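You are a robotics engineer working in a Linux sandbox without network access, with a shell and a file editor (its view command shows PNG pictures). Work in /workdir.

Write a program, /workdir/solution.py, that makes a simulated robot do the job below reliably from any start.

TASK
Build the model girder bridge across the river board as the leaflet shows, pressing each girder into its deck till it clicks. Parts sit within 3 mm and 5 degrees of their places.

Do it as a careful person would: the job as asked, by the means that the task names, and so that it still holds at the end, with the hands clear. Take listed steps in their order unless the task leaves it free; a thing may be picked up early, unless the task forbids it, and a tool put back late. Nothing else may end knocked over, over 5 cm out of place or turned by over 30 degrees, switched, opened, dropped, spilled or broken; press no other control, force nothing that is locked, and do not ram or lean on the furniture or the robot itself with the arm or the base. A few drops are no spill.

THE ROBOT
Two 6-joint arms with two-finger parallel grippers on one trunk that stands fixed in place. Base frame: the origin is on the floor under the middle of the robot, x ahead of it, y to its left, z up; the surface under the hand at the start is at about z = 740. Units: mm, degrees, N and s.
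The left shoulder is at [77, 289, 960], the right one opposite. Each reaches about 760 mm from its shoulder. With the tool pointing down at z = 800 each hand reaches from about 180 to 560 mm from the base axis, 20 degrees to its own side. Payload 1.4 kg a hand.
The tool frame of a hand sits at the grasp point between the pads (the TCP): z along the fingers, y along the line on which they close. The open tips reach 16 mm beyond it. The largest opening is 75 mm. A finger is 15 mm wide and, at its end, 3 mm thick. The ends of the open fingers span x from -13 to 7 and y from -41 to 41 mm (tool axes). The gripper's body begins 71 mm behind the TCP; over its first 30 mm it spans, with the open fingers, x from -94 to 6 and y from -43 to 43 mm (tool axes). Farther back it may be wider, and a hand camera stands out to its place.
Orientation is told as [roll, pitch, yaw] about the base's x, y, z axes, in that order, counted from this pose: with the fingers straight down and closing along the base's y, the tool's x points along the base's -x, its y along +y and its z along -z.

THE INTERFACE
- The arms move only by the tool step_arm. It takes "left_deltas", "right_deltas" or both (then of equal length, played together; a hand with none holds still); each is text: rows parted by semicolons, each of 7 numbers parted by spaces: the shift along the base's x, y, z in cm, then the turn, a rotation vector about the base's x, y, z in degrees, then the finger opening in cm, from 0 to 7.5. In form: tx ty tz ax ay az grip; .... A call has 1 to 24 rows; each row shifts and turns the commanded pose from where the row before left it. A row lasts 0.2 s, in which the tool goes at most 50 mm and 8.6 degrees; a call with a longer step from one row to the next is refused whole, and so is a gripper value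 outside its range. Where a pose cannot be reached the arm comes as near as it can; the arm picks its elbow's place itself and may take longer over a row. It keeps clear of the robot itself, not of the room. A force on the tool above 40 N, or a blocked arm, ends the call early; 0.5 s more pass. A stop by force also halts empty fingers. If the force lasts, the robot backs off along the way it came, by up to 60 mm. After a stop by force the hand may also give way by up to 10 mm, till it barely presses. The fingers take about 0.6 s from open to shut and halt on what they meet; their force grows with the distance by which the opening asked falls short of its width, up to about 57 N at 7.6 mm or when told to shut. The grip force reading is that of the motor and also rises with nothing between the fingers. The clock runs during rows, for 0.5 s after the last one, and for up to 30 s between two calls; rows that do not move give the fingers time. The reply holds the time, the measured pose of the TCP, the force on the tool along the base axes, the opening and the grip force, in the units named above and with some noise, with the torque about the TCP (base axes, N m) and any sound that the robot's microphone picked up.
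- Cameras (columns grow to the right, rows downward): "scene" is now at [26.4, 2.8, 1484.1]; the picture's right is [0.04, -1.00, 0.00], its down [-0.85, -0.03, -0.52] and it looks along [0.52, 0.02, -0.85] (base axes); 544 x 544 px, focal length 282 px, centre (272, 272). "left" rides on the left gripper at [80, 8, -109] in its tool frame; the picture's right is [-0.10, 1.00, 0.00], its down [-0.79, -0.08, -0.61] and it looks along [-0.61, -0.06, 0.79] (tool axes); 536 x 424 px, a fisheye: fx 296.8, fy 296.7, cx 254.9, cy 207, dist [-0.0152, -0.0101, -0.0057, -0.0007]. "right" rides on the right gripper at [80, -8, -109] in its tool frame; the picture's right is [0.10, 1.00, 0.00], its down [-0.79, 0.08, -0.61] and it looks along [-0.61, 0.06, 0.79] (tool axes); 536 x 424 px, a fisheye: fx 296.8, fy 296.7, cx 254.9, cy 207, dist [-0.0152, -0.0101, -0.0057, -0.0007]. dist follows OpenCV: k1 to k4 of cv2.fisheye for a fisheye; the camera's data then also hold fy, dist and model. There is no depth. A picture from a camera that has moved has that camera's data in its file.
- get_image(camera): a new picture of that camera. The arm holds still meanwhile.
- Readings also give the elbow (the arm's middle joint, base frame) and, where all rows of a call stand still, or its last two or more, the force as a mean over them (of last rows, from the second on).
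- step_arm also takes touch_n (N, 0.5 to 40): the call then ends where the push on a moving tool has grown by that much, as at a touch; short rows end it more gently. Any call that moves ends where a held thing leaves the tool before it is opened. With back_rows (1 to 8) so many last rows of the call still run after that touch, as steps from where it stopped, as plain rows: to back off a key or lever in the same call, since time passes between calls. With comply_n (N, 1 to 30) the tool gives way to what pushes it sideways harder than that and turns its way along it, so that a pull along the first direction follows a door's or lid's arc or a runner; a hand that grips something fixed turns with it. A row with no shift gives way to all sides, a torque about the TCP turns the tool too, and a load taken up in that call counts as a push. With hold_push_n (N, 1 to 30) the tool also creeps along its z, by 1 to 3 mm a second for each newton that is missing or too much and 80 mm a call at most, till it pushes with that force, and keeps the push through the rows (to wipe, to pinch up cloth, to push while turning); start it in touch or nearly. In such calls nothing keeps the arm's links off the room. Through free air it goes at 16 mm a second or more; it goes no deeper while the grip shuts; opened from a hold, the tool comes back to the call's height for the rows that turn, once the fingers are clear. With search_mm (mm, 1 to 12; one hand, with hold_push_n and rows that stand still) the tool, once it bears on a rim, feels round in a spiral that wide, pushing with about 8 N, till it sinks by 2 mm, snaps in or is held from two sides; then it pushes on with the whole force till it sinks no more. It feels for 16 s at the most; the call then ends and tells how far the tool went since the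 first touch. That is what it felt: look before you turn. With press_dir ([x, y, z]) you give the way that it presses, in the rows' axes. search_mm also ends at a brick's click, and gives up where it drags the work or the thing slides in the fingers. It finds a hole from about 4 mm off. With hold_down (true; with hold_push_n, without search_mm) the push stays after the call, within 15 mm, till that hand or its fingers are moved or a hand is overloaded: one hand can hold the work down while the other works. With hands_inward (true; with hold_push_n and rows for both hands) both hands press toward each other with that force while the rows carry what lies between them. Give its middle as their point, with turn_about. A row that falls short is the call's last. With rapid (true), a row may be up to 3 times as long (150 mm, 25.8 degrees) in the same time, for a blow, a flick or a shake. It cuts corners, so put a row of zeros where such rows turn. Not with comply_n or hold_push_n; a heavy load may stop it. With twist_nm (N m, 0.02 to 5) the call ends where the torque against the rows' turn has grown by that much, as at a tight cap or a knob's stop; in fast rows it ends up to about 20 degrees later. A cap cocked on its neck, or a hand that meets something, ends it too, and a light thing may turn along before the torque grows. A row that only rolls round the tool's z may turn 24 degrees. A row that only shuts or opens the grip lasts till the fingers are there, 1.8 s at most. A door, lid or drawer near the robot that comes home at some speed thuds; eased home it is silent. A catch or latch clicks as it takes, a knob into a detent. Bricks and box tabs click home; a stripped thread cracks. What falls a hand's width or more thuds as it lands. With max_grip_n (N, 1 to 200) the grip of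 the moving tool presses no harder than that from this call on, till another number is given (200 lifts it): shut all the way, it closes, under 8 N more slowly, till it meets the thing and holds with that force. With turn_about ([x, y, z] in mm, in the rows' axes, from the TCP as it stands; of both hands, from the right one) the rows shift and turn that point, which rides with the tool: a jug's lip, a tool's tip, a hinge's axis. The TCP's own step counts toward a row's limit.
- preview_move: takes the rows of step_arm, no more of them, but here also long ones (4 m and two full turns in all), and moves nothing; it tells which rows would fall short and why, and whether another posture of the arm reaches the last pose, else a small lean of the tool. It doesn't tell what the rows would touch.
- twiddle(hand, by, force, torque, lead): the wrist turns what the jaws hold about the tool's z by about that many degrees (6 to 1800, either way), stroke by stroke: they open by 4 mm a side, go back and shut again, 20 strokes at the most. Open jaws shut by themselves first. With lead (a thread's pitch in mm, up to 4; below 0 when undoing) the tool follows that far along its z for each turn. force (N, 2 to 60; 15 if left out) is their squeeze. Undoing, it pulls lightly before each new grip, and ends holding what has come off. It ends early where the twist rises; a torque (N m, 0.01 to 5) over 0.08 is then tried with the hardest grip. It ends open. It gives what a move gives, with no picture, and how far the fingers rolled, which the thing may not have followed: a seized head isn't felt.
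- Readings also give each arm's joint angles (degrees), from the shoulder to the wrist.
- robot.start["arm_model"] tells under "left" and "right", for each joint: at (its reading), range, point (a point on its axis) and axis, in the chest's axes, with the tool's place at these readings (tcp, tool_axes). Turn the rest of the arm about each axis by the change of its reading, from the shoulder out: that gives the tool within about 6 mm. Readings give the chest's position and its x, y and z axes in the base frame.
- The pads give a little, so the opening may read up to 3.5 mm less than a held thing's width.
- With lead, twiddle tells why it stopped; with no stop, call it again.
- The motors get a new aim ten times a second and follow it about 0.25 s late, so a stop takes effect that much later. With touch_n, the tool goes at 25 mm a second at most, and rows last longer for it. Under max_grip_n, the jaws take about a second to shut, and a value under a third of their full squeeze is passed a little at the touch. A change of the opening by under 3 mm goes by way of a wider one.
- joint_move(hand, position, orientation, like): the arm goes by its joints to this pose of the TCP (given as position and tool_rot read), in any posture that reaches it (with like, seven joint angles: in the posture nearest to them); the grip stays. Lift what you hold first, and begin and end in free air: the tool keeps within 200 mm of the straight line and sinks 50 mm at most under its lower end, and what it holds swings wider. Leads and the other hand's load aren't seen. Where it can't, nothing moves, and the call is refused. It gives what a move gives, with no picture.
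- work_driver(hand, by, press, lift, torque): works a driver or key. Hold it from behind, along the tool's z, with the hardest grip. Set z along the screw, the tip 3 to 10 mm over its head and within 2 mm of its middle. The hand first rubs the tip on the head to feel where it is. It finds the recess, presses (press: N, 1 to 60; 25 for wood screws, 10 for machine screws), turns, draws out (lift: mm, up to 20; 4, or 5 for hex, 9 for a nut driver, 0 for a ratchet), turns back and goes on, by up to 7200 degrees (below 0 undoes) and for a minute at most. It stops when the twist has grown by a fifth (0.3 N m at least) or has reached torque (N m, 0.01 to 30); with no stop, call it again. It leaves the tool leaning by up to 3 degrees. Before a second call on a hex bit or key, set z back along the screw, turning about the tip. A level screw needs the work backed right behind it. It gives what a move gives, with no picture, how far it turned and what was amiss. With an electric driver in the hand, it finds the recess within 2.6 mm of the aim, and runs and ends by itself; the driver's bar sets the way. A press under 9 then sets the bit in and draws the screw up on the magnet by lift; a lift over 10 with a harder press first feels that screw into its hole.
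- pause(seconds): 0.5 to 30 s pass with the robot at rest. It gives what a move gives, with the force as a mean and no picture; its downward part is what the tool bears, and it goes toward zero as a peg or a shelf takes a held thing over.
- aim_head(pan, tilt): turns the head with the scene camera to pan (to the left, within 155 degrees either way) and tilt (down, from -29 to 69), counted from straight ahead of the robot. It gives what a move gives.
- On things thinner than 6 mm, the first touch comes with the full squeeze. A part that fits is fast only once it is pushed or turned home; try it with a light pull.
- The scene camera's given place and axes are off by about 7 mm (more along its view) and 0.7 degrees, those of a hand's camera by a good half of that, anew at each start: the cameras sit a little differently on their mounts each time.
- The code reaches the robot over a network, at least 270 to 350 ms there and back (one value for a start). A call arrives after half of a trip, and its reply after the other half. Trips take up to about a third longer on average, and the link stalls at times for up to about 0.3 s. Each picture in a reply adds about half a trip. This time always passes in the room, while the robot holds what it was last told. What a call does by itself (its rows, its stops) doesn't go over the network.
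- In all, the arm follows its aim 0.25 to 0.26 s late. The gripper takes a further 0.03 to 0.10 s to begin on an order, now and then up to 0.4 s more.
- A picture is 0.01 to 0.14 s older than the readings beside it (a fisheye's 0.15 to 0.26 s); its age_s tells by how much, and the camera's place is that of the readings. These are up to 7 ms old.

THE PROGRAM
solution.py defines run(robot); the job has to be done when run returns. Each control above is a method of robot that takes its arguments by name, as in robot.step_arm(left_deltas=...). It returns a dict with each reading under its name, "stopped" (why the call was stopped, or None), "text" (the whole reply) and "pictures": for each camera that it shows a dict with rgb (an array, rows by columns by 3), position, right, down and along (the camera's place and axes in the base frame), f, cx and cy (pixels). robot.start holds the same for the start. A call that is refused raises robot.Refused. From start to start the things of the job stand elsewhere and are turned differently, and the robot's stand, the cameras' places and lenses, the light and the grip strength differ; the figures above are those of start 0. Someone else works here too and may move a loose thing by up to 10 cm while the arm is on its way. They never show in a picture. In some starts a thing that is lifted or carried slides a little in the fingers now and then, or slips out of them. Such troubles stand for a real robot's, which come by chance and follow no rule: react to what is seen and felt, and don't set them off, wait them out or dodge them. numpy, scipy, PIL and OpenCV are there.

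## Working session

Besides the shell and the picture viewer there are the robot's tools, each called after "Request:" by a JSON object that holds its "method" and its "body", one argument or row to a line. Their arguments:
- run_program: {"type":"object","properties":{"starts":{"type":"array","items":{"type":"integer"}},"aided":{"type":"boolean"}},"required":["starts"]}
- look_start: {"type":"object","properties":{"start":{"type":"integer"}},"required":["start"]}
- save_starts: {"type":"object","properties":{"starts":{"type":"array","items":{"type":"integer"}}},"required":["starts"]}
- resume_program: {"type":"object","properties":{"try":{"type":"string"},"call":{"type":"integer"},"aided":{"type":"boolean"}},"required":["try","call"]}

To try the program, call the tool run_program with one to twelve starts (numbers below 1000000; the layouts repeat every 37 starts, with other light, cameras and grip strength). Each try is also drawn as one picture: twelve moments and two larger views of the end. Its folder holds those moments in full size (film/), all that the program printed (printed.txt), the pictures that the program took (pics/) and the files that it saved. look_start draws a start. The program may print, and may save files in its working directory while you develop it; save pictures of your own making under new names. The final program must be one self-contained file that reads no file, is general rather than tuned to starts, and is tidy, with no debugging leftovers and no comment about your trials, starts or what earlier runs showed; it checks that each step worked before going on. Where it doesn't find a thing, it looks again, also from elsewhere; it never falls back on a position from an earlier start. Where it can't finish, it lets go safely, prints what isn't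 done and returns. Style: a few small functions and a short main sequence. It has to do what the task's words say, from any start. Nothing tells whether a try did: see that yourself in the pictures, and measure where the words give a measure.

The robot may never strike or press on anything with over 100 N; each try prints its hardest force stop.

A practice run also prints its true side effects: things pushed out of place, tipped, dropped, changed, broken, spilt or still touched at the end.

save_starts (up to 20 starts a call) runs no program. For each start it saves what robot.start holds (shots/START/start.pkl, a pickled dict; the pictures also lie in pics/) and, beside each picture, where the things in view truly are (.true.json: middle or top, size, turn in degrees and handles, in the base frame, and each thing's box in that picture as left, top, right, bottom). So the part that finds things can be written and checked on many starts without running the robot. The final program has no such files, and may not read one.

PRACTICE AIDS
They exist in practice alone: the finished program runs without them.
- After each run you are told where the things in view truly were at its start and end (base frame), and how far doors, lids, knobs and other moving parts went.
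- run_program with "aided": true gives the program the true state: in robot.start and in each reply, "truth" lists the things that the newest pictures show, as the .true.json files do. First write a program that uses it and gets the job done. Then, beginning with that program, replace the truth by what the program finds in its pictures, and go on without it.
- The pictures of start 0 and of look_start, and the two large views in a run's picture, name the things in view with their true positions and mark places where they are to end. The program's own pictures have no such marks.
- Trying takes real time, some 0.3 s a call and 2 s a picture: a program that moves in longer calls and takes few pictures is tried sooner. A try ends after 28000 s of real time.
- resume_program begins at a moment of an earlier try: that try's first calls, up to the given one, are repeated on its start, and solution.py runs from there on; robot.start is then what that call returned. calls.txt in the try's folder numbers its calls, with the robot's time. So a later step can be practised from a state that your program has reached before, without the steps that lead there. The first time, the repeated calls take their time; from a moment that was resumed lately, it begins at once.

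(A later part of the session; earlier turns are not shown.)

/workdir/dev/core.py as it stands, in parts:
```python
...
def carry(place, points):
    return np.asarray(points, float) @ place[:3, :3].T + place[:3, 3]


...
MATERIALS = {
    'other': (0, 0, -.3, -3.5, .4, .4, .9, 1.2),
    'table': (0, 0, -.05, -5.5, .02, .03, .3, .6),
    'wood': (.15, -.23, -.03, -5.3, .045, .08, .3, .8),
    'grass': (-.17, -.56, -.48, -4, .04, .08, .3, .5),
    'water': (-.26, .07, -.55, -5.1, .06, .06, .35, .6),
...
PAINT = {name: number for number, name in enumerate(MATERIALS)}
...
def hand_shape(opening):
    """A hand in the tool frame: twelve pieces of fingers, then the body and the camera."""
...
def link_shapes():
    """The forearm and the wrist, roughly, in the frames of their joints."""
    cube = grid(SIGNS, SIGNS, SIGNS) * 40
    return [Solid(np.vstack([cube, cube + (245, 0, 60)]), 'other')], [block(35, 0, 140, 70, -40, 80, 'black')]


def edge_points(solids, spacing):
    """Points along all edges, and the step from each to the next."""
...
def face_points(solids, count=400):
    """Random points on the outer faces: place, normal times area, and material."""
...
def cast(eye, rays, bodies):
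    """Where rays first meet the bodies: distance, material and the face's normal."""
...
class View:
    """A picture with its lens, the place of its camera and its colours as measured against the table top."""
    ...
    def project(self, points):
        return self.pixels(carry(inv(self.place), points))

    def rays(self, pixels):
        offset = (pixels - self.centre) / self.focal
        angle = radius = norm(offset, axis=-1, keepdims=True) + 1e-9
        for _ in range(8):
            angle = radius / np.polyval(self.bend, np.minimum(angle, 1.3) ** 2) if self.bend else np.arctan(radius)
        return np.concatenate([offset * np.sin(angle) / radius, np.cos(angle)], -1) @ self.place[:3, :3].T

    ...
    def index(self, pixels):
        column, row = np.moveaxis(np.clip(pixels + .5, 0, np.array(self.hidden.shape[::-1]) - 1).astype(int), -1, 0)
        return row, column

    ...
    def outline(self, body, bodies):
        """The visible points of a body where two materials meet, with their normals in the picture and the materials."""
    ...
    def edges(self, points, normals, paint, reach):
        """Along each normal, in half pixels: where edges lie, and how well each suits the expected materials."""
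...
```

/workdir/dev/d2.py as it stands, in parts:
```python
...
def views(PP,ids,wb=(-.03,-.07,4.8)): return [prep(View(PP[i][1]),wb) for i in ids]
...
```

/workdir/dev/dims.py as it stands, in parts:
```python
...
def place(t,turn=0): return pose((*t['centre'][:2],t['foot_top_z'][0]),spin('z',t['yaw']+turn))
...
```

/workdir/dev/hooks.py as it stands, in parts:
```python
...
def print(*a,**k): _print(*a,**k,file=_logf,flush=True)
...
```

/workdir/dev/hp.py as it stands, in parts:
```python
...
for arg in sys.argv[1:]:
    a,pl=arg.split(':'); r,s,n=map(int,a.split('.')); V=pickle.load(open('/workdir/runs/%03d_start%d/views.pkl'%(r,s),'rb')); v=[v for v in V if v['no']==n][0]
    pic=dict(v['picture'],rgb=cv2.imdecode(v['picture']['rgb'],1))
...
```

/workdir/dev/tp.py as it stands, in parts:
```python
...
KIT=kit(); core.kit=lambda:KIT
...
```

```bash
cd /workdir; cat dev/hooks.py; cat build.sh; cat dev/rs.py; cat dev/q4.py; cat dev/m.py; cat dev/st.py
```

```text
# ================= dev hooks
import pickle as _pk, time as _time, os as _os
np.set_printoptions(precision=2,suppress=True,linewidth=200,formatter={'float':lambda v:('%.1f'%v).replace('-0.0','0').replace('.0','')})
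class D: steps=[]; truth={}; calls=0; n=0; views=[]; t=0; view=None; cheat=False; site=None; t0=_time.process_time(); log=[]; draw=True
NAMES={'river board':'river board','rack':'girder board','abutment':'stone abutment','footing':'pointed pier footing','pier':'stone pier','deck':'bridge deck','girder':'lattice girder','bracing':'top bracing'}
_logf=open('log.txt','w'); _print=print
def print(*a,**k): _print(*a,**k,file=_logf,flush=True)
class Spy:
    def __init__(s,robot): s.r=robot; s.start=robot.start; s.Refused=robot.Refused
    def __getattr__(s,name):
        def call(**k):
            r=getattr(s.r,name)(**k); D.calls+=1; D.t=r.get('t',D.t)
            if r.get('truth'): D.truth=r['truth']
            if r.get('stopped'): print('   STOP',D.calls,r['stopped'])
            extra=[l for l in r['text'].split('\n') if not l.startswith(('t:','left_','right_','chest','head','taken','left joints','right joints','stops so far','every row','stopped in'))]
            if name=='step_arm': D.steps.append((D.calls,k,{a:b for a,b in r.items() if a not in('pictures','text','truth')}))
            if extra: print('   TEXT',D.calls,extra)
            return r
        return call
def true_poses(name):
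    out=[]
    for t in D.truth:
        if t['name']==NAMES[name]:
            out.append(flat(*t['centre'][:2],t['foot_top_z'][0],t['yaw']+90))
    return out
def overlay(view):
    site=D.site; im=cv2.resize(np.clip(view.lens['rgb']*min(2.,200/np.percentile(view.lens['rgb'],95)),0,255).astype('u1'),None,fx=2,fy=2,interpolation=cv2.INTER_CUBIC)
    for pts,col in getattr(view,'marks',[]):
        for u,v in pts:
            cv2.circle(im,(int((u*2+.5)*8),int((v*2+.5)*8)),7,col,-1,cv2.LINE_AA,3)
    cv2.putText(im,'%d %s'%(view.no,getattr(view,'said','')),(5,im.shape[0]-8),0,.6,(255,255,0),2)
    cv2.imwrite('o%03d.jpg'%view.no,im[...,::-1],[1,85])
_vinit=View.__init__
def _init(s,picture,camera,covers=()):
    _vinit(s,picture,camera,covers); s.no=D.calls; s.marks=[]; s.said=''
    if not D.calls: s.no=900+D.n; D.n+=1
    s.rec=dict(no=s.no,picture=picture,place=s.place,local=camera.local,tint=camera.tint,truth=D.truth,fits=[],arm=getattr(camera.parent,'name',None),joints=getattr(camera.parent,'joints',None),width=getattr(camera.parent,'width',None))
    D.views.append(s.rec)
View.__init__=_init
_match=World.match
def _m(s,view,bodies,least=.4):
    q=_match(s,view,bodies,least); D.log.append('%.2f/%d'%(s.support.mean(),q)); return q
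World.match=_m
def terr(part):
    P=part.pose(); best=None
    for t in D.truth:
        if t['name']==NAMES[part.name]:
            c=carry(P,np.mean([np.min([s.low for s in part.solids],0),np.max([s.high for s in part.solids],0)],0)); d=c-t['centre']
            if best is None or norm(d)<norm(best[:3]): best=np.r_[d,(yaw_of(P)-t['yaw'])%180-90].round(1)
    return best
_choose=choose
def choose(site,view,b,options,least):
    D.log=[]; before=inv(view.camera.pose())@b.pose(); C=view.camera.pose()
    ok=_choose(site,view,b,options,least); view.place=view.camera.pose(); after=inv(view.place)@b.pose()
    print('  #%d %s %s %s d%s err%s'%(view.no,b.name,'ok' if ok else 'NO',' '.join(D.log),gap(C@before,C@after).round(1),terr(b) if ok else ''))
    bodies=b.group(); view.rec['place']=view.place; view.rec['fits'].append((b.name,ok,[(x.name,x.pose()) for x in bodies])); view.rec['bodies']=[(x.name,x.pose()) for x in dict.fromkeys(site.bodies()+[b]*ok)]
    if D.draw:
        for x in bodies if ok or b.known else []: view.marks.append((view.project(view.outline(x,list(dict.fromkeys(site.bodies()+bodies)))[0]),(0,255,0) if ok else (255,0,255)))
        view.said+=' %s%s'%(b.name[:5],'' if ok else '?'); overlay(view)
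    return ok
_move=Arm.move
def _mv(s,tool,*a,**k):
    c=D.calls; r=_move(s,tool,*a,**k); print('  move',s.name,D.calls,'calls',D.calls-c,'miss',gap(s.pose(),tool).round(1),'F',s.force,'q3 %.0f'%s.joints[2]); return r
Arm.move=_mv
_swing=Arm.swing
def _sw(s,tool,*a,**k):
    r=_swing(s,tool,*a,**k); print('  swing',s.name,D.calls,'at',tool[:3,3],'miss',gap(s.pose(),tool),'q',s.joints.round(0)); return r
Arm.swing=_sw
_sinit=Site.__init__
def _si(s,robot): _sinit(s,robot); D.site=s
Site.__init__=_si
_run=run
def run(robot):
    robot=Spy(robot); _pk.dump(robot.start,open('start.pkl','wb'))
    try: (globals().get('trial') or _run)(robot)
    except Exception as e:
        import traceback; print(traceback.format_exc()); _print('ENDED',repr(e)[:150])
    finally:
        for v in D.views: v['picture']=dict(v['picture'],rgb=cv2.imencode('.jpg',v['picture']['rgb'],[1,96])[1])
        _pk.dump(D.views,open('views.pkl','wb')); _pk.dump(D.steps,open('steps.pkl','wb')); _print('calls',D.calls,'t',D.t,'cpu %.0f'%(_time.process_time()-D.t0))
        if D.site:
            for a in D.site.arms: print(a.name,gap(a.foot,a.parent.pose()),a.local,gap(a.bracket,a.camera.local))

_install=install
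def install(site,name,base,seat):
    print('== install',name,seat[:3,3],'call',D.calls,'t',D.t,'cpu %.0f'%(_time.process_time()-D.t0)); return _install(site,name,base,seat)

class Abort(Exception): pass
_recover=recover; D.troubles=0
def recover(site):
    D.troubles+=1
    print('   TRUTH',[(t['centre'],t['yaw'],t['tilt']) for t in D.truth if t['name']==NAMES[site.part.name]])
    if D.troubles>7 or D.calls>1400: raise Abort('too many troubles')
    _recover(site)
    print('   TRUTH',[(t['centre'],t['yaw'],t['tilt']) for t in D.truth if t['name']==NAMES[site.part.name]])
_search=search; D.lost=0
def search(site,parts):
    _search(site,parts)
    if not all(p.known for p in parts):
        D.lost+=1; print('   LOST',[p.name for p in parts if not p.known])
        if D.lost>1: raise Abort('not found')

_cheapest=cheapest
def cheapest(site,part,costs):
    arm,g=_cheapest(site,part,costs); G=part.kind.grasps[g]
    print('  take',part.name,arm.name,g,costs.min().round(1),carry(G,PAD),*(part.pose()@G)[:3,:3].T[[0,2]]); return arm,g
_miss=Landing.miss
def _ms(s,eyes):
    m=_miss(s,eyes); print('   miss',D.calls,m,s.arm.force); return m
Landing.miss=_ms
_settle=Landing.settle
def _st(s,n):
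    r=_settle(s,n); print('   settle',n,r,s.aim); return r
Landing.settle=_st
_drag=drag
def drag(site,arm,board,goal):
    c=D.calls; _drag(site,arm,board,goal); print('   dragged',board.name,'goal %.0f'%goal,board.pose()[:3,3],'yaw %.1f'%yaw_of(board.pose()),'calls',D.calls-c,arm.rest-arm.joints,arm.force,arm.pose()[:3,3])
_withdraw=withdraw
def withdraw(site):
    import sys
    if sys.exc_info()[0] is None: _withdraw(site)
    _print('troubles',D.troubles,'seated',sum(p.seated for ps in site.parts.values() for p in ps))
#!/bin/bash
# ./build.sh         -> final solution.py ; ./build.sh dev [extra.py] -> with hooks
cd /workdir
python - "$@" <<'PY'
import sys,glob
src='\n\n'.join(open(f).read().rstrip('\n')+'\n' for f in sorted(glob.glob('src/*.py')))
open('dev/core.py','w').write(src)
if len(sys.argv)>1:
    src+='\n\n'+open('dev/hooks.py').read()
    for f in sys.argv[2:]: src+='\n\n'+open(f).read()
open('solution.py','w').write(src)
PY
"""rebuild a site from a run at a view number"""
from tp import *
import re
def rebuild(r,s,no):
    d='/workdir/runs/%03d_start%d/'%(r,s)
    class F: start=pickle.load(open(d+'start.pkl','rb'))
    site=Site(F); V=pickle.load(open(d+'views.pkl','rb')); v=[v for v in V if v['no']<=no and 'bodies' in v][-1]
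    for line in open(d+'log.txt').read().split('\n')[-4:]:
        for a in site.arms:
            if line.startswith(a.name+' ['):
                m,l,c=[np.array(x.split(),float) for x in re.findall(r'\[(.*?)\]',line)]
                a.parent.local=pose(a.foot[:3,3]+m[:3],twist(m)[:3,:3]); a.local=l
    used={}
    for k,P in v['bodies']:
        if k in site.parts:
            i=used[k]=used.get(k,-1)+1; p=site.parts[k][i]; p.local=P; p.known=True
    site.river.home=site.river.pose(); site.leaflet.local=pose(site.river.pose()[:3,3]+(80,0,0)); return site
from rs import *
site=rebuild(25,24,230); k=KIT['abutment']
for b in site.bodies(): print(b.name,b.pose()[:3,3],'%.0f'%yaw_of(b.pose()))
p=[p for p in site.parts['abutment'] if p.pose()[0,3]>700][0]
R=Route(site,p,site.river,flat(0,182.6,20)); c=hold_costs(site,p,p.pose()[None])[:,0]
pads=(k.grasps@np.r_[PAD,1])[:,:3]
for a,g in zip(*np.nonzero(c<np.inf)): print(a,g,pads[g],(p.pose()@k.grasps[g])[:3,2],c[a,g].round(1),R.onward[a,g])
print((R.onward<np.inf).sum(1),(R.options[:,0]<np.inf).sum(1))
import sys,cv2,numpy as np,glob
a=sys.argv[1].split('.'); run=glob.glob('/workdir/runs/%03d_start%s'%(int(a[0]),a[1] if len(a)>1 else '*'))[0]; ns=[int(a) for a in sys.argv[2:]]
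cols=1 if len(ns)==1 else 2 if len(ns)<=4 else 3
w={1:1072,2:800,3:600}[cols]; h=w*424//536
ims=[cv2.resize(cv2.imread('%s/o%03d.jpg'%(run,n)),(w,h),interpolation=cv2.INTER_AREA) for n in ns]
while len(ims)%cols: ims.append(ims[0]*0)
cv2.imwrite('/workdir/v/a.png',np.vstack([np.hstack(ims[i:i+cols]) for i in range(0,len(ims),cols)]))
import sys,pickle,glob,numpy as np
np.set_printoptions(precision=2,suppress=True,linewidth=200)
a=sys.argv[1].split('.'); run=glob.glob('/workdir/runs/%03d_start%s'%(int(a[0]),a[1]))[0]
for n,k,r in pickle.load(open(run+'/steps.pkl','rb')):
    if int(sys.argv[2])<=n<=int(sys.argv[3]):
        s='left' if 'left_deltas' in k else 'right'; rows=np.array([x.split() for x in k[s+'_deltas'].split(';')],float)
        print(n,s[0],len(rows),'cmd',(rows.sum(0)[:6]*(10,10,10,1,1,1)).round(1),'g%.0f'%(rows[-1,6]*10),'|',r[s+'_position'],r[s+'_tool_rot'],'w',r[s+'_grip_width'],'F',r[s+'_ft_force'],'T',r[s+'_ft_torque'])
```

```bash
cd /workdir; grep -n '==\|STOP\|TEXT\|Trying\|LOST\|built\|Stopped\|settle.*False' runs/026_start26/log.txt | cut -c1-130; echo; grep -n '==\|STOP\|TEXT\|Trying\|LOST\|built\|Stopped\|settle.*False' runs/026_start9/log.txt | cut -c1-130; grep -n 'deck \(ok\|NO\)' runs/026_start26/log.txt | cut -c1-150 | head -50
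```

```text
97:== install abutment [0 -182.6 20] call 123 t 191.2 cpu 46
149:== install abutment [0 182.6 20] call 186 t 298.1 cpu 60
176:== install footing [0 0 20] call 219 t 352.6 cpu 69
202:== install pier [0 0 40] call 247 t 404.2 cpu 81
228:== install deck [0 -92 76] call 273 t 453.4 cpu 93
253:   settle 0 False [-0.6 1.5]
269:== install deck [0 92 76] call 312 t 518.0 cpu 105
284:Trying again: the deck is not where it was.
287:== install deck [0 92 76] call 336 t 567.9 cpu 111
293:Trying again: the deck is not where it was.
296:== install deck [0 92 76] call 347 t 592.2 cpu 114
302:Trying again: the deck is not where it was.
305:== install deck [0 92 76] call 358 t 616.2 cpu 117
311:Trying again: the deck is not where it was.
314:== install deck [0 92 76] call 369 t 640.6 cpu 120
320:Trying again: the deck is not where it was.
323:== install deck [0 92 76] call 380 t 664.8 cpu 123
329:Trying again: the deck is not where it was.
332:== install deck [0 92 76] call 391 t 688.9 cpu 126
338:Trying again: the deck is not where it was.
341:== install deck [0 92 76] call 402 t 712.9 cpu 129
347:Trying again: the deck is not where it was.

110:== install abutment [0 -182.6 20] call 146 t 234.0 cpu 49
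162:== install abutment [0 182.6 20] call 206 t 331.9 cpu 64
214:== install footing [0 0 20] call 264 t 430.2 cpu 80
240:== install pier [0 0 40] call 291 t 481.5 cpu 91
267:== install deck [0 -92 76] call 321 t 541.6 cpu 103
281:Trying again: the deck is not where it was.
284:== install deck [0 -92 76] call 340 t 579.9 cpu 109
290:Trying again: the deck is not where it was.
293:== install deck [0 -92 76] call 351 t 604.8 cpu 112
299:Trying again: the deck is not where it was.
302:== install deck [0 -92 76] call 362 t 629.7 cpu 115
308:Trying again: the deck is not where it was.
311:== install deck [0 -92 76] call 373 t 654.3 cpu 117
317:Trying again: the deck is not where it was.
320:== install deck [0 -92 76] call 384 t 679.2 cpu 120
326:Trying again: the deck is not where it was.
329:== install deck [0 -92 76] call 395 t 704.0 cpu 123
335:Trying again: the deck is not where it was.
338:== install deck [0 -92 76] call 406 t 729.1 cpu 126
354:Trying again: the deck is not where it was.
59:  #93 deck ok 0.73/167 0.73/165 0.73/166 0.50/46 0.54/63 0.58/79 d[15.7 102.5 13.5 -0.5 0.3 -0.2] err[-7.2 -2.4 1.4 -1.7]
60:  #93 deck ok 0.74/147 0.74/146 0.74/146 0.73/139 0.51/44 0.59/69 d[15.1 -109.9 16.2 0.7 0.7 1.8] err[-15.9 1.3 3.9 -0.8]
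65:  #96 deck ok 0.72/217 0.72/216 0.55/97 0.54/86 0.52/71 0.56/103 d[0.6 -0.3 -1.4 0.5 -0.7 0.4] err[-6.8 -1.6 0.1 -1.2]
68:  #99 deck ok 0.74/217 0.74/217 0.56/97 0.60/116 0.58/99 0.56/80 d[2.2 -2.1 -3.6 -0.8 -1 -0.6] err[-12.9 -1.1 0.4 -1.3]
231:  #276 deck ok 0.77/166 0.77/176 0.58/87 0.54/70 0.61/77 0.61/75 0.77/185 0.77/166 0.77/166 d[-2.6 -3.4 0.2 -0.2 0.7 0.5] err[-4.3 -1.9 0.3 -1.4]
233:  #278 deck ok 0.74/212 0.74/213 0.74/212 d[-1.4 -2 0.5 0 0 -0.2] err[-4.4 -2.1 0.3 -1.3]
235:  #280 deck ok 0.71/200 0.71/200 0.71/189 d[-0.9 -0.6 0.2 0 0.1 -0.1] err[-4.5 -2.1 0.4 -1.2]
237:  #284 deck ok 0.68/192 0.68/192 0.68/192 d[-0.3 -0.7 0.6 0.2 -0.2 -0.4] err[-4.9 -2 0.6 -1.5]
241:  #290 deck ok 0.62/164 0.62/164 0.62/163 d[-1.9 1.5 -1.4 0.2 0.6 0.1] err[-10.2 -7.4 0.2 -1.8]
244:  #292 deck ok 0.59/165 0.61/176 0.61/175 d[-0.4 -0.6 -1.2 0.1 0.1 0] err[-11.1 -6.8 0.7 -1.5]
245:  #293 deck ok 0.70/190 0.71/194 0.71/172 d[0 0 0.4 0.1 -0.1 0] err[-11.1 -6.8 0.9 -1.5]
251:  #298 deck ok 0.51/114 0.58/157 0.59/160 d[1 1.3 -0.8 2.6 0.4 0.2] err[-11 -7.7 1 -2.4]
256:  #301 deck ok 0.46/88 0.60/167 0.61/169 d[0 -1.4 -4.1 0.6 0.1 0] err[-10.1 -8.3 0.6 -2.2]
257:  #302 deck ok 0.69/196 0.70/202 0.70/203 d[0.1 0.6 1 0.2 0 0.3] err[-10.2 -8 1 -2]
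263:  #307 deck ok 0.58/154 0.59/160 0.59/159 d[0.5 0.8 -0.5 1 -0.3 -0.2] err[-10.4 -8.3 -0.1 -1.5]
267:  #312 deck ok 0.60/180 0.60/178 0.60/179 d[0.1 0.1 -0.1 0.1 0 0.1] err[-10.6 -8.1 1 -1.5]
273:  #319 deck ok 0.54/80 0.58/99 0.73/183 0.73/183 0.62/97 0.53/70 0.73/182 0.73/183 0.73/183 d[-2.2 0.4 0 0.3 0.3 -0.1] err[-12.4 -1.7 0.7 -1.5]
275:  #321 deck ok 0.67/175 0.67/176 0.67/176 d[-0.6 0.1 0.4 0 0.2 0] err[-12.5 -1.7 0.8 -1.5]
277:  #323 deck ok 0.60/146 0.60/147 0.60/146 d[-0.5 0.2 0.4 0 0.1 0] err[-12.6 -1.6 0.9 -1.5]
279:  #328 deck ok 0.62/178 0.62/179 0.62/179 d[-1.2 1.7 0.5 0 -0.3 -0.3] err[-10.7 -0.7 1.8 -1.8]
283:  #334 deck NO 0.29/-2 0.29/-1 0.23/-24 d[0 0 0 0 0 0] err
292:  #345 deck NO 0.29/-3 0.29/-3 0.22/-27 d[0 0 0 0 0 0] err
301:  #356 deck NO 0.29/-2 0.30/-1 0.23/-25 d[0 0 0 0 0 0] err
310:  #367 deck NO 0.29/-2 0.30/0 0.29/-4 d[0 0 0 0 0 0] err
319:  #378 deck NO 0.28/-6 0.29/-3 0.26/-15 d[0 0 0 0 0 0] err
328:  #389 deck NO 0.29/-4 0.29/-1 0.26/-13 d[0 0 0 0 0 0] err
337:  #400 deck NO 0.29/-4 0.29/-1 0.23/-22 d[0 0 0 0 0 0] err
346:  #411 deck NO 0.29/-2 0.31/2 0.24/-21 d[0 0 0 0 0 0] err
```

```bash
cd /workdir; cat dev/tp.py; ls dev
```

```text
from core import *
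import pickle,json,time,sys
np.set_printoptions(precision=1,suppress=True,linewidth=200)
NAMES={'river board':'river board','rack':'girder board','abutment':'stone abutment','footing':'pointed pier footing','pier':'stone pier','deck':'bridge deck','girder':'lattice girder','bracing':'top bracing'}
def truth(s):
    th={}
    for c in ['scene','left','right']:
        for t in json.load(open(f'/workdir/shots/{s}/pics/000_{c}.true.json'))['things']: th[(t['name'],tuple(t['centre']))]=t
    return list(th.values())
class Fake:
    def __init__(s,n): s.start=pickle.load(open(f'/workdir/shots/{n}/start.pkl','rb'))
import core
KIT=kit(); core.kit=lambda:KIT
def site_of(n):
    site=Site(Fake(n)); th=truth(n)
    for name,parts in site.parts.items():
        for p,t in zip(parts,[t for t in th if t['name']==NAMES[name]]):
            p.local=flat(*t['centre'][:2],max(t['foot_top_z'][0],740),(t['yaw']+180)%180-90); p.known=True
    site.leaflet.local=pose(site.river.pose()[:3,3]); return site,th
SEATS=[('abutment',flat(0,182.6,20)),('abutment',flat(0,-182.6,20,180)),('footing',flat(0,0,20)),('pier',flat(0,0,40)),('deck',flat(0,92.4,76)),('deck',flat(0,-92.4,76)),
 ('girder',flat(23.6,92.4,78)),('girder',flat(23.6,-92.4,78)),('girder',flat(-23.6,92.4,78)),('girder',flat(-23.6,-92.4,78)),('bracing',flat(0,92.4,151)),('bracing',flat(0,-92.4,151))]
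if __name__=='__main__':
  for n in range(37):
    site,th=site_of(n); R=site.river.local.copy(); db=[t for t in th if t['name']=='deck board']
    gapv=(R[0,3]-75-230*abs(np.sin(np.radians(yaw_of(R))))*.9-(db[0]['centre'][0]+80)) if db else -1
    line='%2d river %s yaw %3.0f gap %3.0f |'%(n,R[:2,3].round(),yaw_of(R),gapv)
    for x in (R[0,3],590,570,550):
        if x>R[0,3]: continue
        site.river.local=R.copy(); site.river.local[0,3]=x; out=[]
        for p in sum(site.parts.values(),[]): p.known=p is site.river
        used={k:list(v) for k,v in site.parts.items()}
        for name,seat in SEATS:
            p=used[name].pop(); seats=np.array([seat@flat(0,0,0,t) for t in p.kind.turns])
            c=hold_costs(site,p,site.river.pose()@seats)+np.where(p.kind.firm,0,np.inf)+p.kind.costs
            out.append(c.min()); p.attach(site.river,0,seat); p.known=True
        out=np.array(out); line+=' %d:%s'%(x,'%.0f'%out.max() if out.max()<99 else 'X'+''.join('aAfpdDgGhHbB'[i] for i in np.flatnonzero(out>99)))
    print(line)
D9.pkl
T9.pkl
T9b.pkl
all.sh
c1.py
cal.py
cal2.py
cal3.py
cal4.py
col.pkl
col.py
core.py
cov.py
d2.py
d3.py
d4.py
dim2.py
dims.py
dr
dry.py
dry.txt
dry3.txt
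dry_a.txt
dry_b.txt
edge.py
exlib.py
f1.py
f2.py
f3.py
f4.py
f5.py
f6.py
fing.py
hc.py
ho.py
hooks.py
hp.py
hv.py
kin.py
kin0.py
lay.py
left.pkl
m.py
mont.py
off.py
q1.py
q2.py
q3.py
q4.py
reach.py
right.pkl
riv.npy
rs.py
src_023
src_024
src_025
src_026
st.py
t1.py
t2.py
t3.py
t4.py
t5.py
t6.py
tb.py
tf.py
th.py
tk.py
tp.py
tp2.py
tq.py
tr.py
tt.py
vis0.py
vis1.py
w1.txt
w2.txt
```

```bash
cd /workdir; sed -n 267,360p runs/026_start9/log.txt | grep -v '^   TRUTH' | cut -c1-170 | head -70; python dev/m.py 26.26 292 293 334 328
```

```text
== install deck [0 -92 76] call 321 t 541.6 cpu 103
  take deck right 143 3.5 [0 15 12.5] [0 0.9 0.3] [0 0.3 -0.9]
  swing right 323 at [435.5 -181.9 820.5] miss [1.6 0.1 -0.9 0.7 -0.3 -0.4] q [4 33 16 41 18 93]
  #324 deck ok 0.64/138 0.64/138 0.48/42 0.50/39 0.49/24 0.47/37 0.64/138 0.64/138 0.64/138 d[-3.8 -0.5 -0.7 -0.1 0.7 -0.3] err[12.4 -0.7 0.4 0.1]
  move right 325 calls 1 miss [-0.6 0.8 -0.3 0.2 0 0.3] F [0 -0.2 2.2] q3 18
  #326 deck ok 0.54/111 0.54/111 0.54/112 d[-0.8 1.5 0 0 0 0.2] err[12.3 -0.6 0.4 0]
  move right 327 calls 1 miss [1 0.2 -0.4 -0.1 0 0] F [-1.6 -0.6 1.9] q3 19
  #328 deck ok 0.49/67 0.49/67 0.49/67 d[-0.1 -0.1 -0.1 -0.1 0 0] err[12.3 -0.6 0.4 0]
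  move right 329 calls 1 miss [1.1 0.2 0.6 -0.1 0 0] F [-3.2 -0.3 1.4] q3 19
  #332 deck ok 0.46/70 0.47/71 0.46/71 d[0.2 0.6 0.6 0.1 0 -0.2] err[12.5 -0.5 0.3 0]
  swing right 334 at [554.1 -159.1 865.9] miss [0.1 0.3 -2.4 0 0 0.2] q [6 55 -34 69 18 97]
  swing left 337 at [460.6 -131.6 931] miss [0.2 0 -1.4 -0.2 0 0.7] q [-51 39 -16 19 16 -12]
  #338 river board ok 0.58/117 0.57/117 0.05/-246 0.57/118 0.06/-241 0.07/-269 0.57/118 0.57/118 0.57/118 d[1.1 -1.2 0.5 -0.1 -0.2 0.2] err[12 -1.2 0.3 0.1]
  #338 deck NO 0.28/-7 0.28/-8 0.17/-53 d[0 0 0 0 0 0] err
Trying again: the deck is not where it was.
== install deck [0 -92 76] call 340 t 579.9 cpu 109
  swing left 343 at [270 440 975] miss [-0.4 -0.9 1.4 -0.4 0 -0.2] q [34 4 12 74 0 2]
  swing right 345 at [554.4 -159.1 865.9] miss [0.5 0.4 -4.2 0.1 0 0.3] q [6 55 -35 70 18 97]
  swing left 348 at [460.4 -131.8 932.8] miss [-0.6 -0.1 -0.8 0.1 0 0.4] q [-51 39 -16 19 16 -13]
  #349 river board ok 0.16/-229 0.58/122 0.50/60 0.58/122 0.05/-300 0.58/122 0.58/123 0.58/123 0.58/122 d[0.6 -1.1 0.4 -0.1 -0.1 0] err[12 -1.3 0.3 0.1]
  #349 deck NO 0.29/-3 0.29/-3 0.18/-47 d[0 0 0 0 0 0] err
Trying again: the deck is not where it was.
== install deck [0 -92 76] call 351 t 604.8 cpu 112
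  swing left 354 at [270 440 975] miss [0 -0.4 0.4 -0.4 -0.1 -0.4] q [34 4 12 74 0 2]
  swing right 356 at [554.5 -159.2 865.9] miss [-0.6 0.7 -3.9 0 -0.1 0] q [6 56 -36 71 18 96]
  swing left 359 at [461.7 -132.2 932.4] miss [-0.3 -0.5 -0.1 -0.4 -0.2 0.6] q [-51 39 -17 20 16 -12]
  #360 river board ok 0.58/125 0.58/126 0.09/-224 0.58/124 0.45/20 0.06/-254 0.58/127 0.59/127 0.59/127 d[0.5 -0.9 0.5 -0.1 -0.1 0] err[12 -1.3 0.3 0.2]
  #360 deck NO 0.28/-9 0.28/-9 0.18/-48 d[0 0 0 0 0 0] err
Trying again: the deck is not where it was.
== install deck [0 -92 76] call 362 t 629.7 cpu 115
  swing left 365 at [270 440 975] miss [-0.5 0 1 -0.6 0.1 -0.3] q [34 4 12 74 0 2]
  swing right 367 at [554.6 -159.3 865.9] miss [0.1 0.4 -5.5 0 0.3 -0.1] q [6 55 -36 70 18 96]
  swing left 370 at [461.2 -131.9 934.1] miss [0.6 -0.6 -0.8 0.2 0 0.3] q [-51 39 -16 20 16 -13]
  #371 river board ok 0.09/-231 0.10/-213 0.15/-173 0.04/-230 0.11/-200 0.13/-186 0.58/124 0.58/124 0.58/123 d[0.3 -0.7 0.4 0 -0.1 0] err[12 -1.3 0.3 0.2]
  #371 deck NO 0.30/-1 0.29/-2 0.17/-51 d[0 0 0 0 0 0] err
Trying again: the deck is not where it was.
== install deck [0 -92 76] call 373 t 654.3 cpu 117
  swing left 376 at [270 440 975] miss [-1.2 0.3 0.2 -0.3 -0.1 -0.2] q [34 4 12 74 0 2]
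  swing right 378 at [554.6 -159.3 865.9] miss [0.3 -0.5 -3.5 0 0 -0.2] q [6 56 -36 70 18 96]
  swing left 381 at [460.9 -131.1 932] miss [0.7 -0.5 -1.3 -0.2 -0.3 0.5] q [-51 39 -16 20 16 -13]
  #382 river board ok 0.41/-8 0.10/-212 0.58/127 0.38/-29 0.58/125 0.59/127 0.58/127 0.58/128 0.59/128 d[0.2 -0.9 0.1 -0.1 0 0] err[12 -1.4 0.3 0.3]
  #382 deck NO 0.30/-1 0.30/-1 0.18/-47 d[0 0 0 0 0 0] err
Trying again: the deck is not where it was.
== install deck [0 -92 76] call 384 t 679.2 cpu 120
  swing left 387 at [270 440 975] miss [-0.4 1.1 2 -0.8 0.1 -0.3] q [34 4 13 74 1 1]
  swing right 389 at [554.6 -159.3 865.9] miss [0.6 -0.4 -4.8 0 0 -0.2] q [6 55 -36 71 18 96]
  swing left 392 at [460.8 -131.3 933.3] miss [-0.4 -1.3 -1.9 -0.4 -0.2 0.8] q [-51 39 -17 20 16 -12]
  #393 river board ok 0.58/123 0.58/121 0.11/-229 0.58/122 0.10/-215 0.25/-142 0.59/124 0.58/123 0.58/124 d[0.3 -1 0.1 -0.1 0 -0.1] err[12 -1.4 0.3 0.3]
  #393 deck NO 0.29/-2 0.29/-3 0.18/-49 d[0 0 0 0 0 0] err
Trying again: the deck is not where it was.
== install deck [0 -92 76] call 395 t 704.0 cpu 123
  swing left 398 at [270 440 975] miss [0.1 1.4 1.8 -0.3 0.2 -0.6] q [34 4 13 74 0 2]
  swing right 400 at [554.7 -159.4 865.9] miss [0.6 0.4 -2.7 0 0.1 0.1] q [6 55 -35 70 18 96]
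  swing left 403 at [460.7 -132 931.3] miss [-0.5 -0.9 -1.5 -0.3 -0.1 0.6] q [-51 39 -16 20 16 -12]
  #404 river board ok 0.59/126 0.23/-144 0.59/125 0.07/-308 0.07/-288 0.04/-352 0.58/124 0.58/123 0.58/124 d[0.4 -1.1 0.4 -0.1 -0.1 -0.1] err[12 -1.4 0.3 0.2]
  #404 deck NO 0.28/-8 0.28/-8 0.17/-52 d[0 0 0 0 0 0] err
Trying again: the deck is not where it was.
== install deck [0 -92 76] call 406 t 729.1 cpu 126
  swing left 409 at [270 440 975] miss [-1.3 0.6 2 -0.5 0 -0.4] q [34 4 12 74 0 2]
  swing right 411 at [554.6 -159.4 865.9] miss [0 -0.3 -3.4 0 0.1 0] q [6 55 -36 70 18 96]
  swing left 414 at [461.3 -131.5 932] miss [0.4 -0.5 -2.2 -0.2 -0.2 0.7] q [-51 39 -16 20 16 -12]
  #415 river board ok 0.58/122 0.58/122 0.16/-186 0.21/-169 0.54/87 0.58/122 0.58/123 0.58/122 0.58/123 d[0.4 -0.6 0.4 0 -0.1 0] err[12 -1.5 0.3 0.2]
  #415 deck ok 0.30/0 0.30/0 0.17/-50 d[-0.8 0.1 0.1 0 0 0.1] err[12.1 -0.3 -0.1 0.3]
  #417 river board ok 0.58/203 0.58/202 0.58/202 d[0.2 -0.1 0.1 0 0 0] err[12.1 -1.4 0.3 0.3]
  #418 river board ok 0.64/66 0.64/68 0.65/68 d[-0.3 0.1 -2.3 0 0.1 0] err[12.1 -1.4 0.3 0.3]
  #417 deck ok 0.27/-10 0.31/2 0.32/7 d[-0.3 0.8 -0.7 0.1 -2.2 0.5] err[12.3 -1 0.9 0.7]
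  #418 deck NO 0.28/-9 0.29/-5 0.30/1 d[0 0 0 0 0 0] err
   miss 418 [0.4 0.6 20 0.3 -2.3 0.4] [-6.1 -0.7 0.1]
  move right 419 calls 1 miss [-0.1 -0.9 0.4 -0.1 0.3 -0.1] F [-6.2 -0.4 -0.3] q3 -38
  move right 420 calls 1 miss [-0.3 -0.5 -0.7 0 0.1 0.1] F [-2.9 0.1 0.5] q3 -38
```

View /workdir/v/a.png

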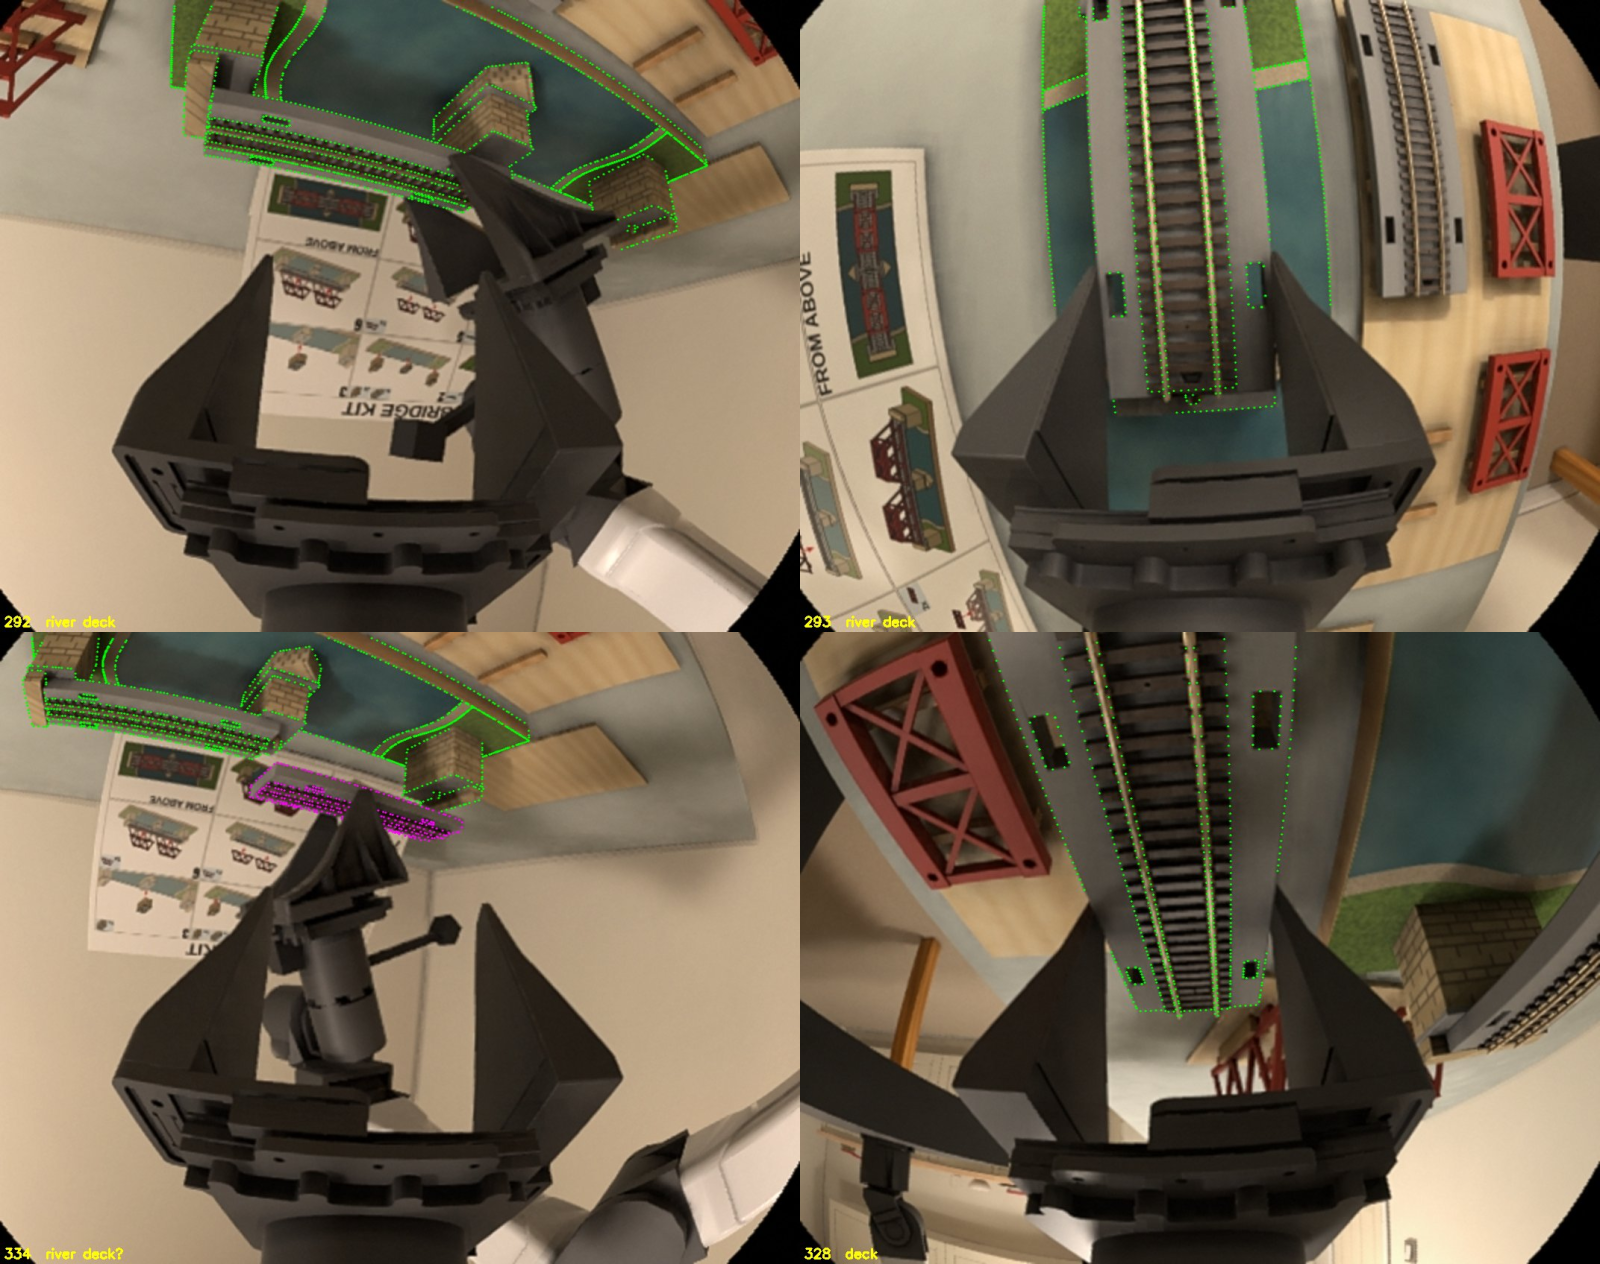

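```bash
cd /workdir/dev; cat > ov.py <<'E'
"""offline views"""
from tp import *
import glob,collections
class Fix:
    parent=None
    def __init__(s,place,local,tint): s.p=place; s.local=local; s.tint=tint
    def pose(s): return s.p
class B:
    def __init__(s,name,P,solids): s.name=name; s.P=P; s.solids=solids; s.parent=None; s.points,s.steps=EP(name,solids)
    def pose(s): return s.P
_ep={}
def EP(name,solids):
    if name not in _ep: _ep[name]=edge_points(solids,2.5)
    return _ep[name]
LINKS_=link_shapes()
def load(r,s):
    return pickle.load(open('/workdir/runs/%03d_start%d/views.pkl'%(r,s),'rb'))
def mk(v):
    pic=dict(v['picture'],rgb=cv2.imdecode(v['picture']['rgb'],1))
    cam=Fix(v['place'],v['local'],v['tint'])
    view=View(pic,cam,hand_shape(round(v['width']))[:12] if v['width'] is not None else ())
    bodies=[];nl=0;nh=0
    for k,P in v['bodies']:
        if k=='hand': sol=hand_shape(round(v['width']) if ['right','left'][nh]==v['arm'] else 60); nh+=1
        elif k=='link': sol=LINKS_[nl%2]; nl+=1
        else: sol=KIT[k].solids
        bodies.append(B(k,P,sol))
    return view,bodies
def support(view,body,bodies):
    pts,nr,paint=view.outline(body,bodies)
    if len(pts)<15: return pts,paint,np.zeros(len(pts))
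    off,st=view.edges(pts,nr,paint,2)
    tot=(st*np.exp(-.5*(off/.6)**2)).sum(1)
    return pts,paint,tot/(tot+.15)
MN=list(MATERIALS)
E
cat > q5.py <<'E'
from ov import *
for r,s,nos in (26,9,(324,332,338,418,417)),(26,26,(292,293,334,328)):
    V={v['no']:v for v in load(r,s)}
    for no in nos:
        v=V[no]; view,bodies=mk(v)
        P=[f for f in v['fits'] if f[0]=='deck'][-1][2][0][1]
        b=min([b for b in bodies if b.name=='deck'],key=lambda b:norm(b.P-P))
        pts,paint,sup=support(view,b,bodies)
        d=collections.defaultdict(list)
        for p,x in zip(np.sort(paint,1),sup): d[MN[p[0]]+'/'+MN[p[1]]].append(x)
        print(s,no,'%.2f'%sup.mean(),' '.join('%s %d:%.2f'%(k,len(x),np.mean(x)) for k,x in d.items() if len(x)>8))
        # colours
        pp,nn,pa=face_points(b.solids,3000); W=carry(b.P,pp); px=view.project(W); eye=view.place[:3,3]
        dep,pt,_=cast(eye,view.rays(px),bodies); ok=(abs(dep-norm(W-eye,axis=1))<.5)&~view.hidden[view.index(px)]
        for m in ('grey','track','brass'):
            k=ok&(pa==PAINT[m]); print('      ',m,k.sum(),np.median(view.colours[view.index(px[k])],0).round(2).tolist() if k.any() else '')
E
python q5.py
```

```text
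9 324 0.61 other/grey 159:0.59 grey/track 143:0.57 grey/hole 128:0.70 track/brass 199:0.61
       grey 347 [0.05999999865889549, -0.03999999910593033, -0.27000001072883606, -4.739999771118164]
       track 341 [0.11999999731779099, -0.10000000149011612, -0.7599999904632568, -3.0899999141693115]
       brass 114 [0.15000000596046448, -0.17000000178813934, -0.17000000178813934, -2.5299999713897705]
9 332 0.42 other/grey 86:0.60 grey/track 101:0.35 grey/hole 64:0.64 track/brass 186:0.31
       grey 251 [0.07000000029802322, -0.07000000029802322, -0.4099999964237213, -4.400000095367432]
       track 215 [0.17000000178813934, -0.1599999964237213, -1.1200000047683716, -3.2300000190734863]
       brass 105 [0.1899999976158142, -0.25, -0.44999998807907104, -2.640000104904175]
9 338 0.19 other/grey 106:0.21 grey/black 9:0.00 grey/track 50:0.17 grey/hole 65:0.22 track/brass 122:0.14 grey/brass 33:0.13
       grey 361 [0.05000000074505806, -0.009999999776482582, -0.9700000286102295, -3.369999885559082]
       track 146 [0.1899999976158142, -0.25999999046325684, -1.7000000476837158, -2.0199999809265137]
       brass 66 [0.14000000059604645, -0.1599999964237213, -1.2599999904632568, -2.3399999141693115]
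9 418 0.07 grass/grey 11:0.22 water/grey 39:0.18 stone/grey 14:0.10 grey/track 105:0.03 grey/hole 64:0.08 track/brass 182:0.05
       grey 245 [0.05999999865889549, -0.09000000357627869, -0.9700000286102295, -4.369999885559082]
       track 202 [0.1599999964237213, -0.20999999344348907, -1.6699999570846558, -3.0399999618530273]
       brass 73 [0.20000000298023224, -0.30000001192092896, -1.3300000429153442, -2.6700000762939453]
9 417 0.31 stone/grey 14:0.37 other/grey 85:0.46 grey/black 9:0.00 grey/track 52:0.29 grey/hole 69:0.42 track/brass 119:0.15 grey/brass 34:0.33
       grey 375 [0.03999999910593033, 0.009999999776482582, -0.7900000214576721, -3.7100000381469727]
       track 145 [0.18000000715255737, -0.20000000298023224, -1.7100000381469727, -2.049999952316284]
       brass 84 [0.12999999523162842, -0.14000000059604645, -1.4500000476837158, -2.309999942779541]
26 292 0.58 stone/grey 16:0.37 water/grey 38:0.60 other/grey 58:0.61 grey/track 120:0.53 grey/hole 84:0.54 track/brass 236:0.63
       grey 379 [0.03999999910593033, -0.0, -0.4099999964237213, -3.759999990463257]
       track 218 [0.1599999964237213, -0.1599999964237213, -1.1200000047683716, -2.2200000286102295]
       brass 91 [0.14000000059604645, -0.18000000715255737, -0.7599999904632568, -2.5299999713897705]
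26 293 0.66 grass/grey 19:0.73 water/grey 44:0.78 grey/track 120:0.63 grey/hole 64:0.68 track/brass 219:0.67
       grey 248 [0.009999999776482582, 0.029999999329447746, -0.14000000059604645, -5.25]
       track 267 [0.07999999821186066, -0.009999999776482582, -0.8299999833106995, -2.9700000286102295]
       brass 83 [0.10000000149011612, -0.11999999731779099, -0.20999999344348907, -2.390000104904175]
26 334 0.25 other/grey 81:0.25 grey/track 38:0.29 grey/hole 46:0.33 track/brass 103:0.21 grey/brass 23:0.27
       grey 386 [0.05999999865889549, -0.03999999910593033, -0.699999988079071, -2.9600000381469727]
       track 186 [0.2199999988079071, -0.30000001192092896, -1.5299999713897705, -1.9600000381469727]
       brass 105 [0.1599999964237213, -0.18000000715255737, -1.0299999713897705, -2.0799999237060547]
26 328 0.59 other/grey 86:0.69 wood/grey 13:0.62 other/track 10:0.64 grey/track 114:0.62 grey/hole 108:0.74 track/brass 220:0.44
       grey 305 [0.029999999329447746, 0.019999999552965164, -0.009999999776482582, -4.809999942779541]
       track 310 [0.10999999940395355, -0.05999999865889549, -0.5899999737739563, -1.7999999523162842]
       brass 86 [0.11999999731779099, -0.12999999523162842, 0.07000000029802322, -1.899999976158142]
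```

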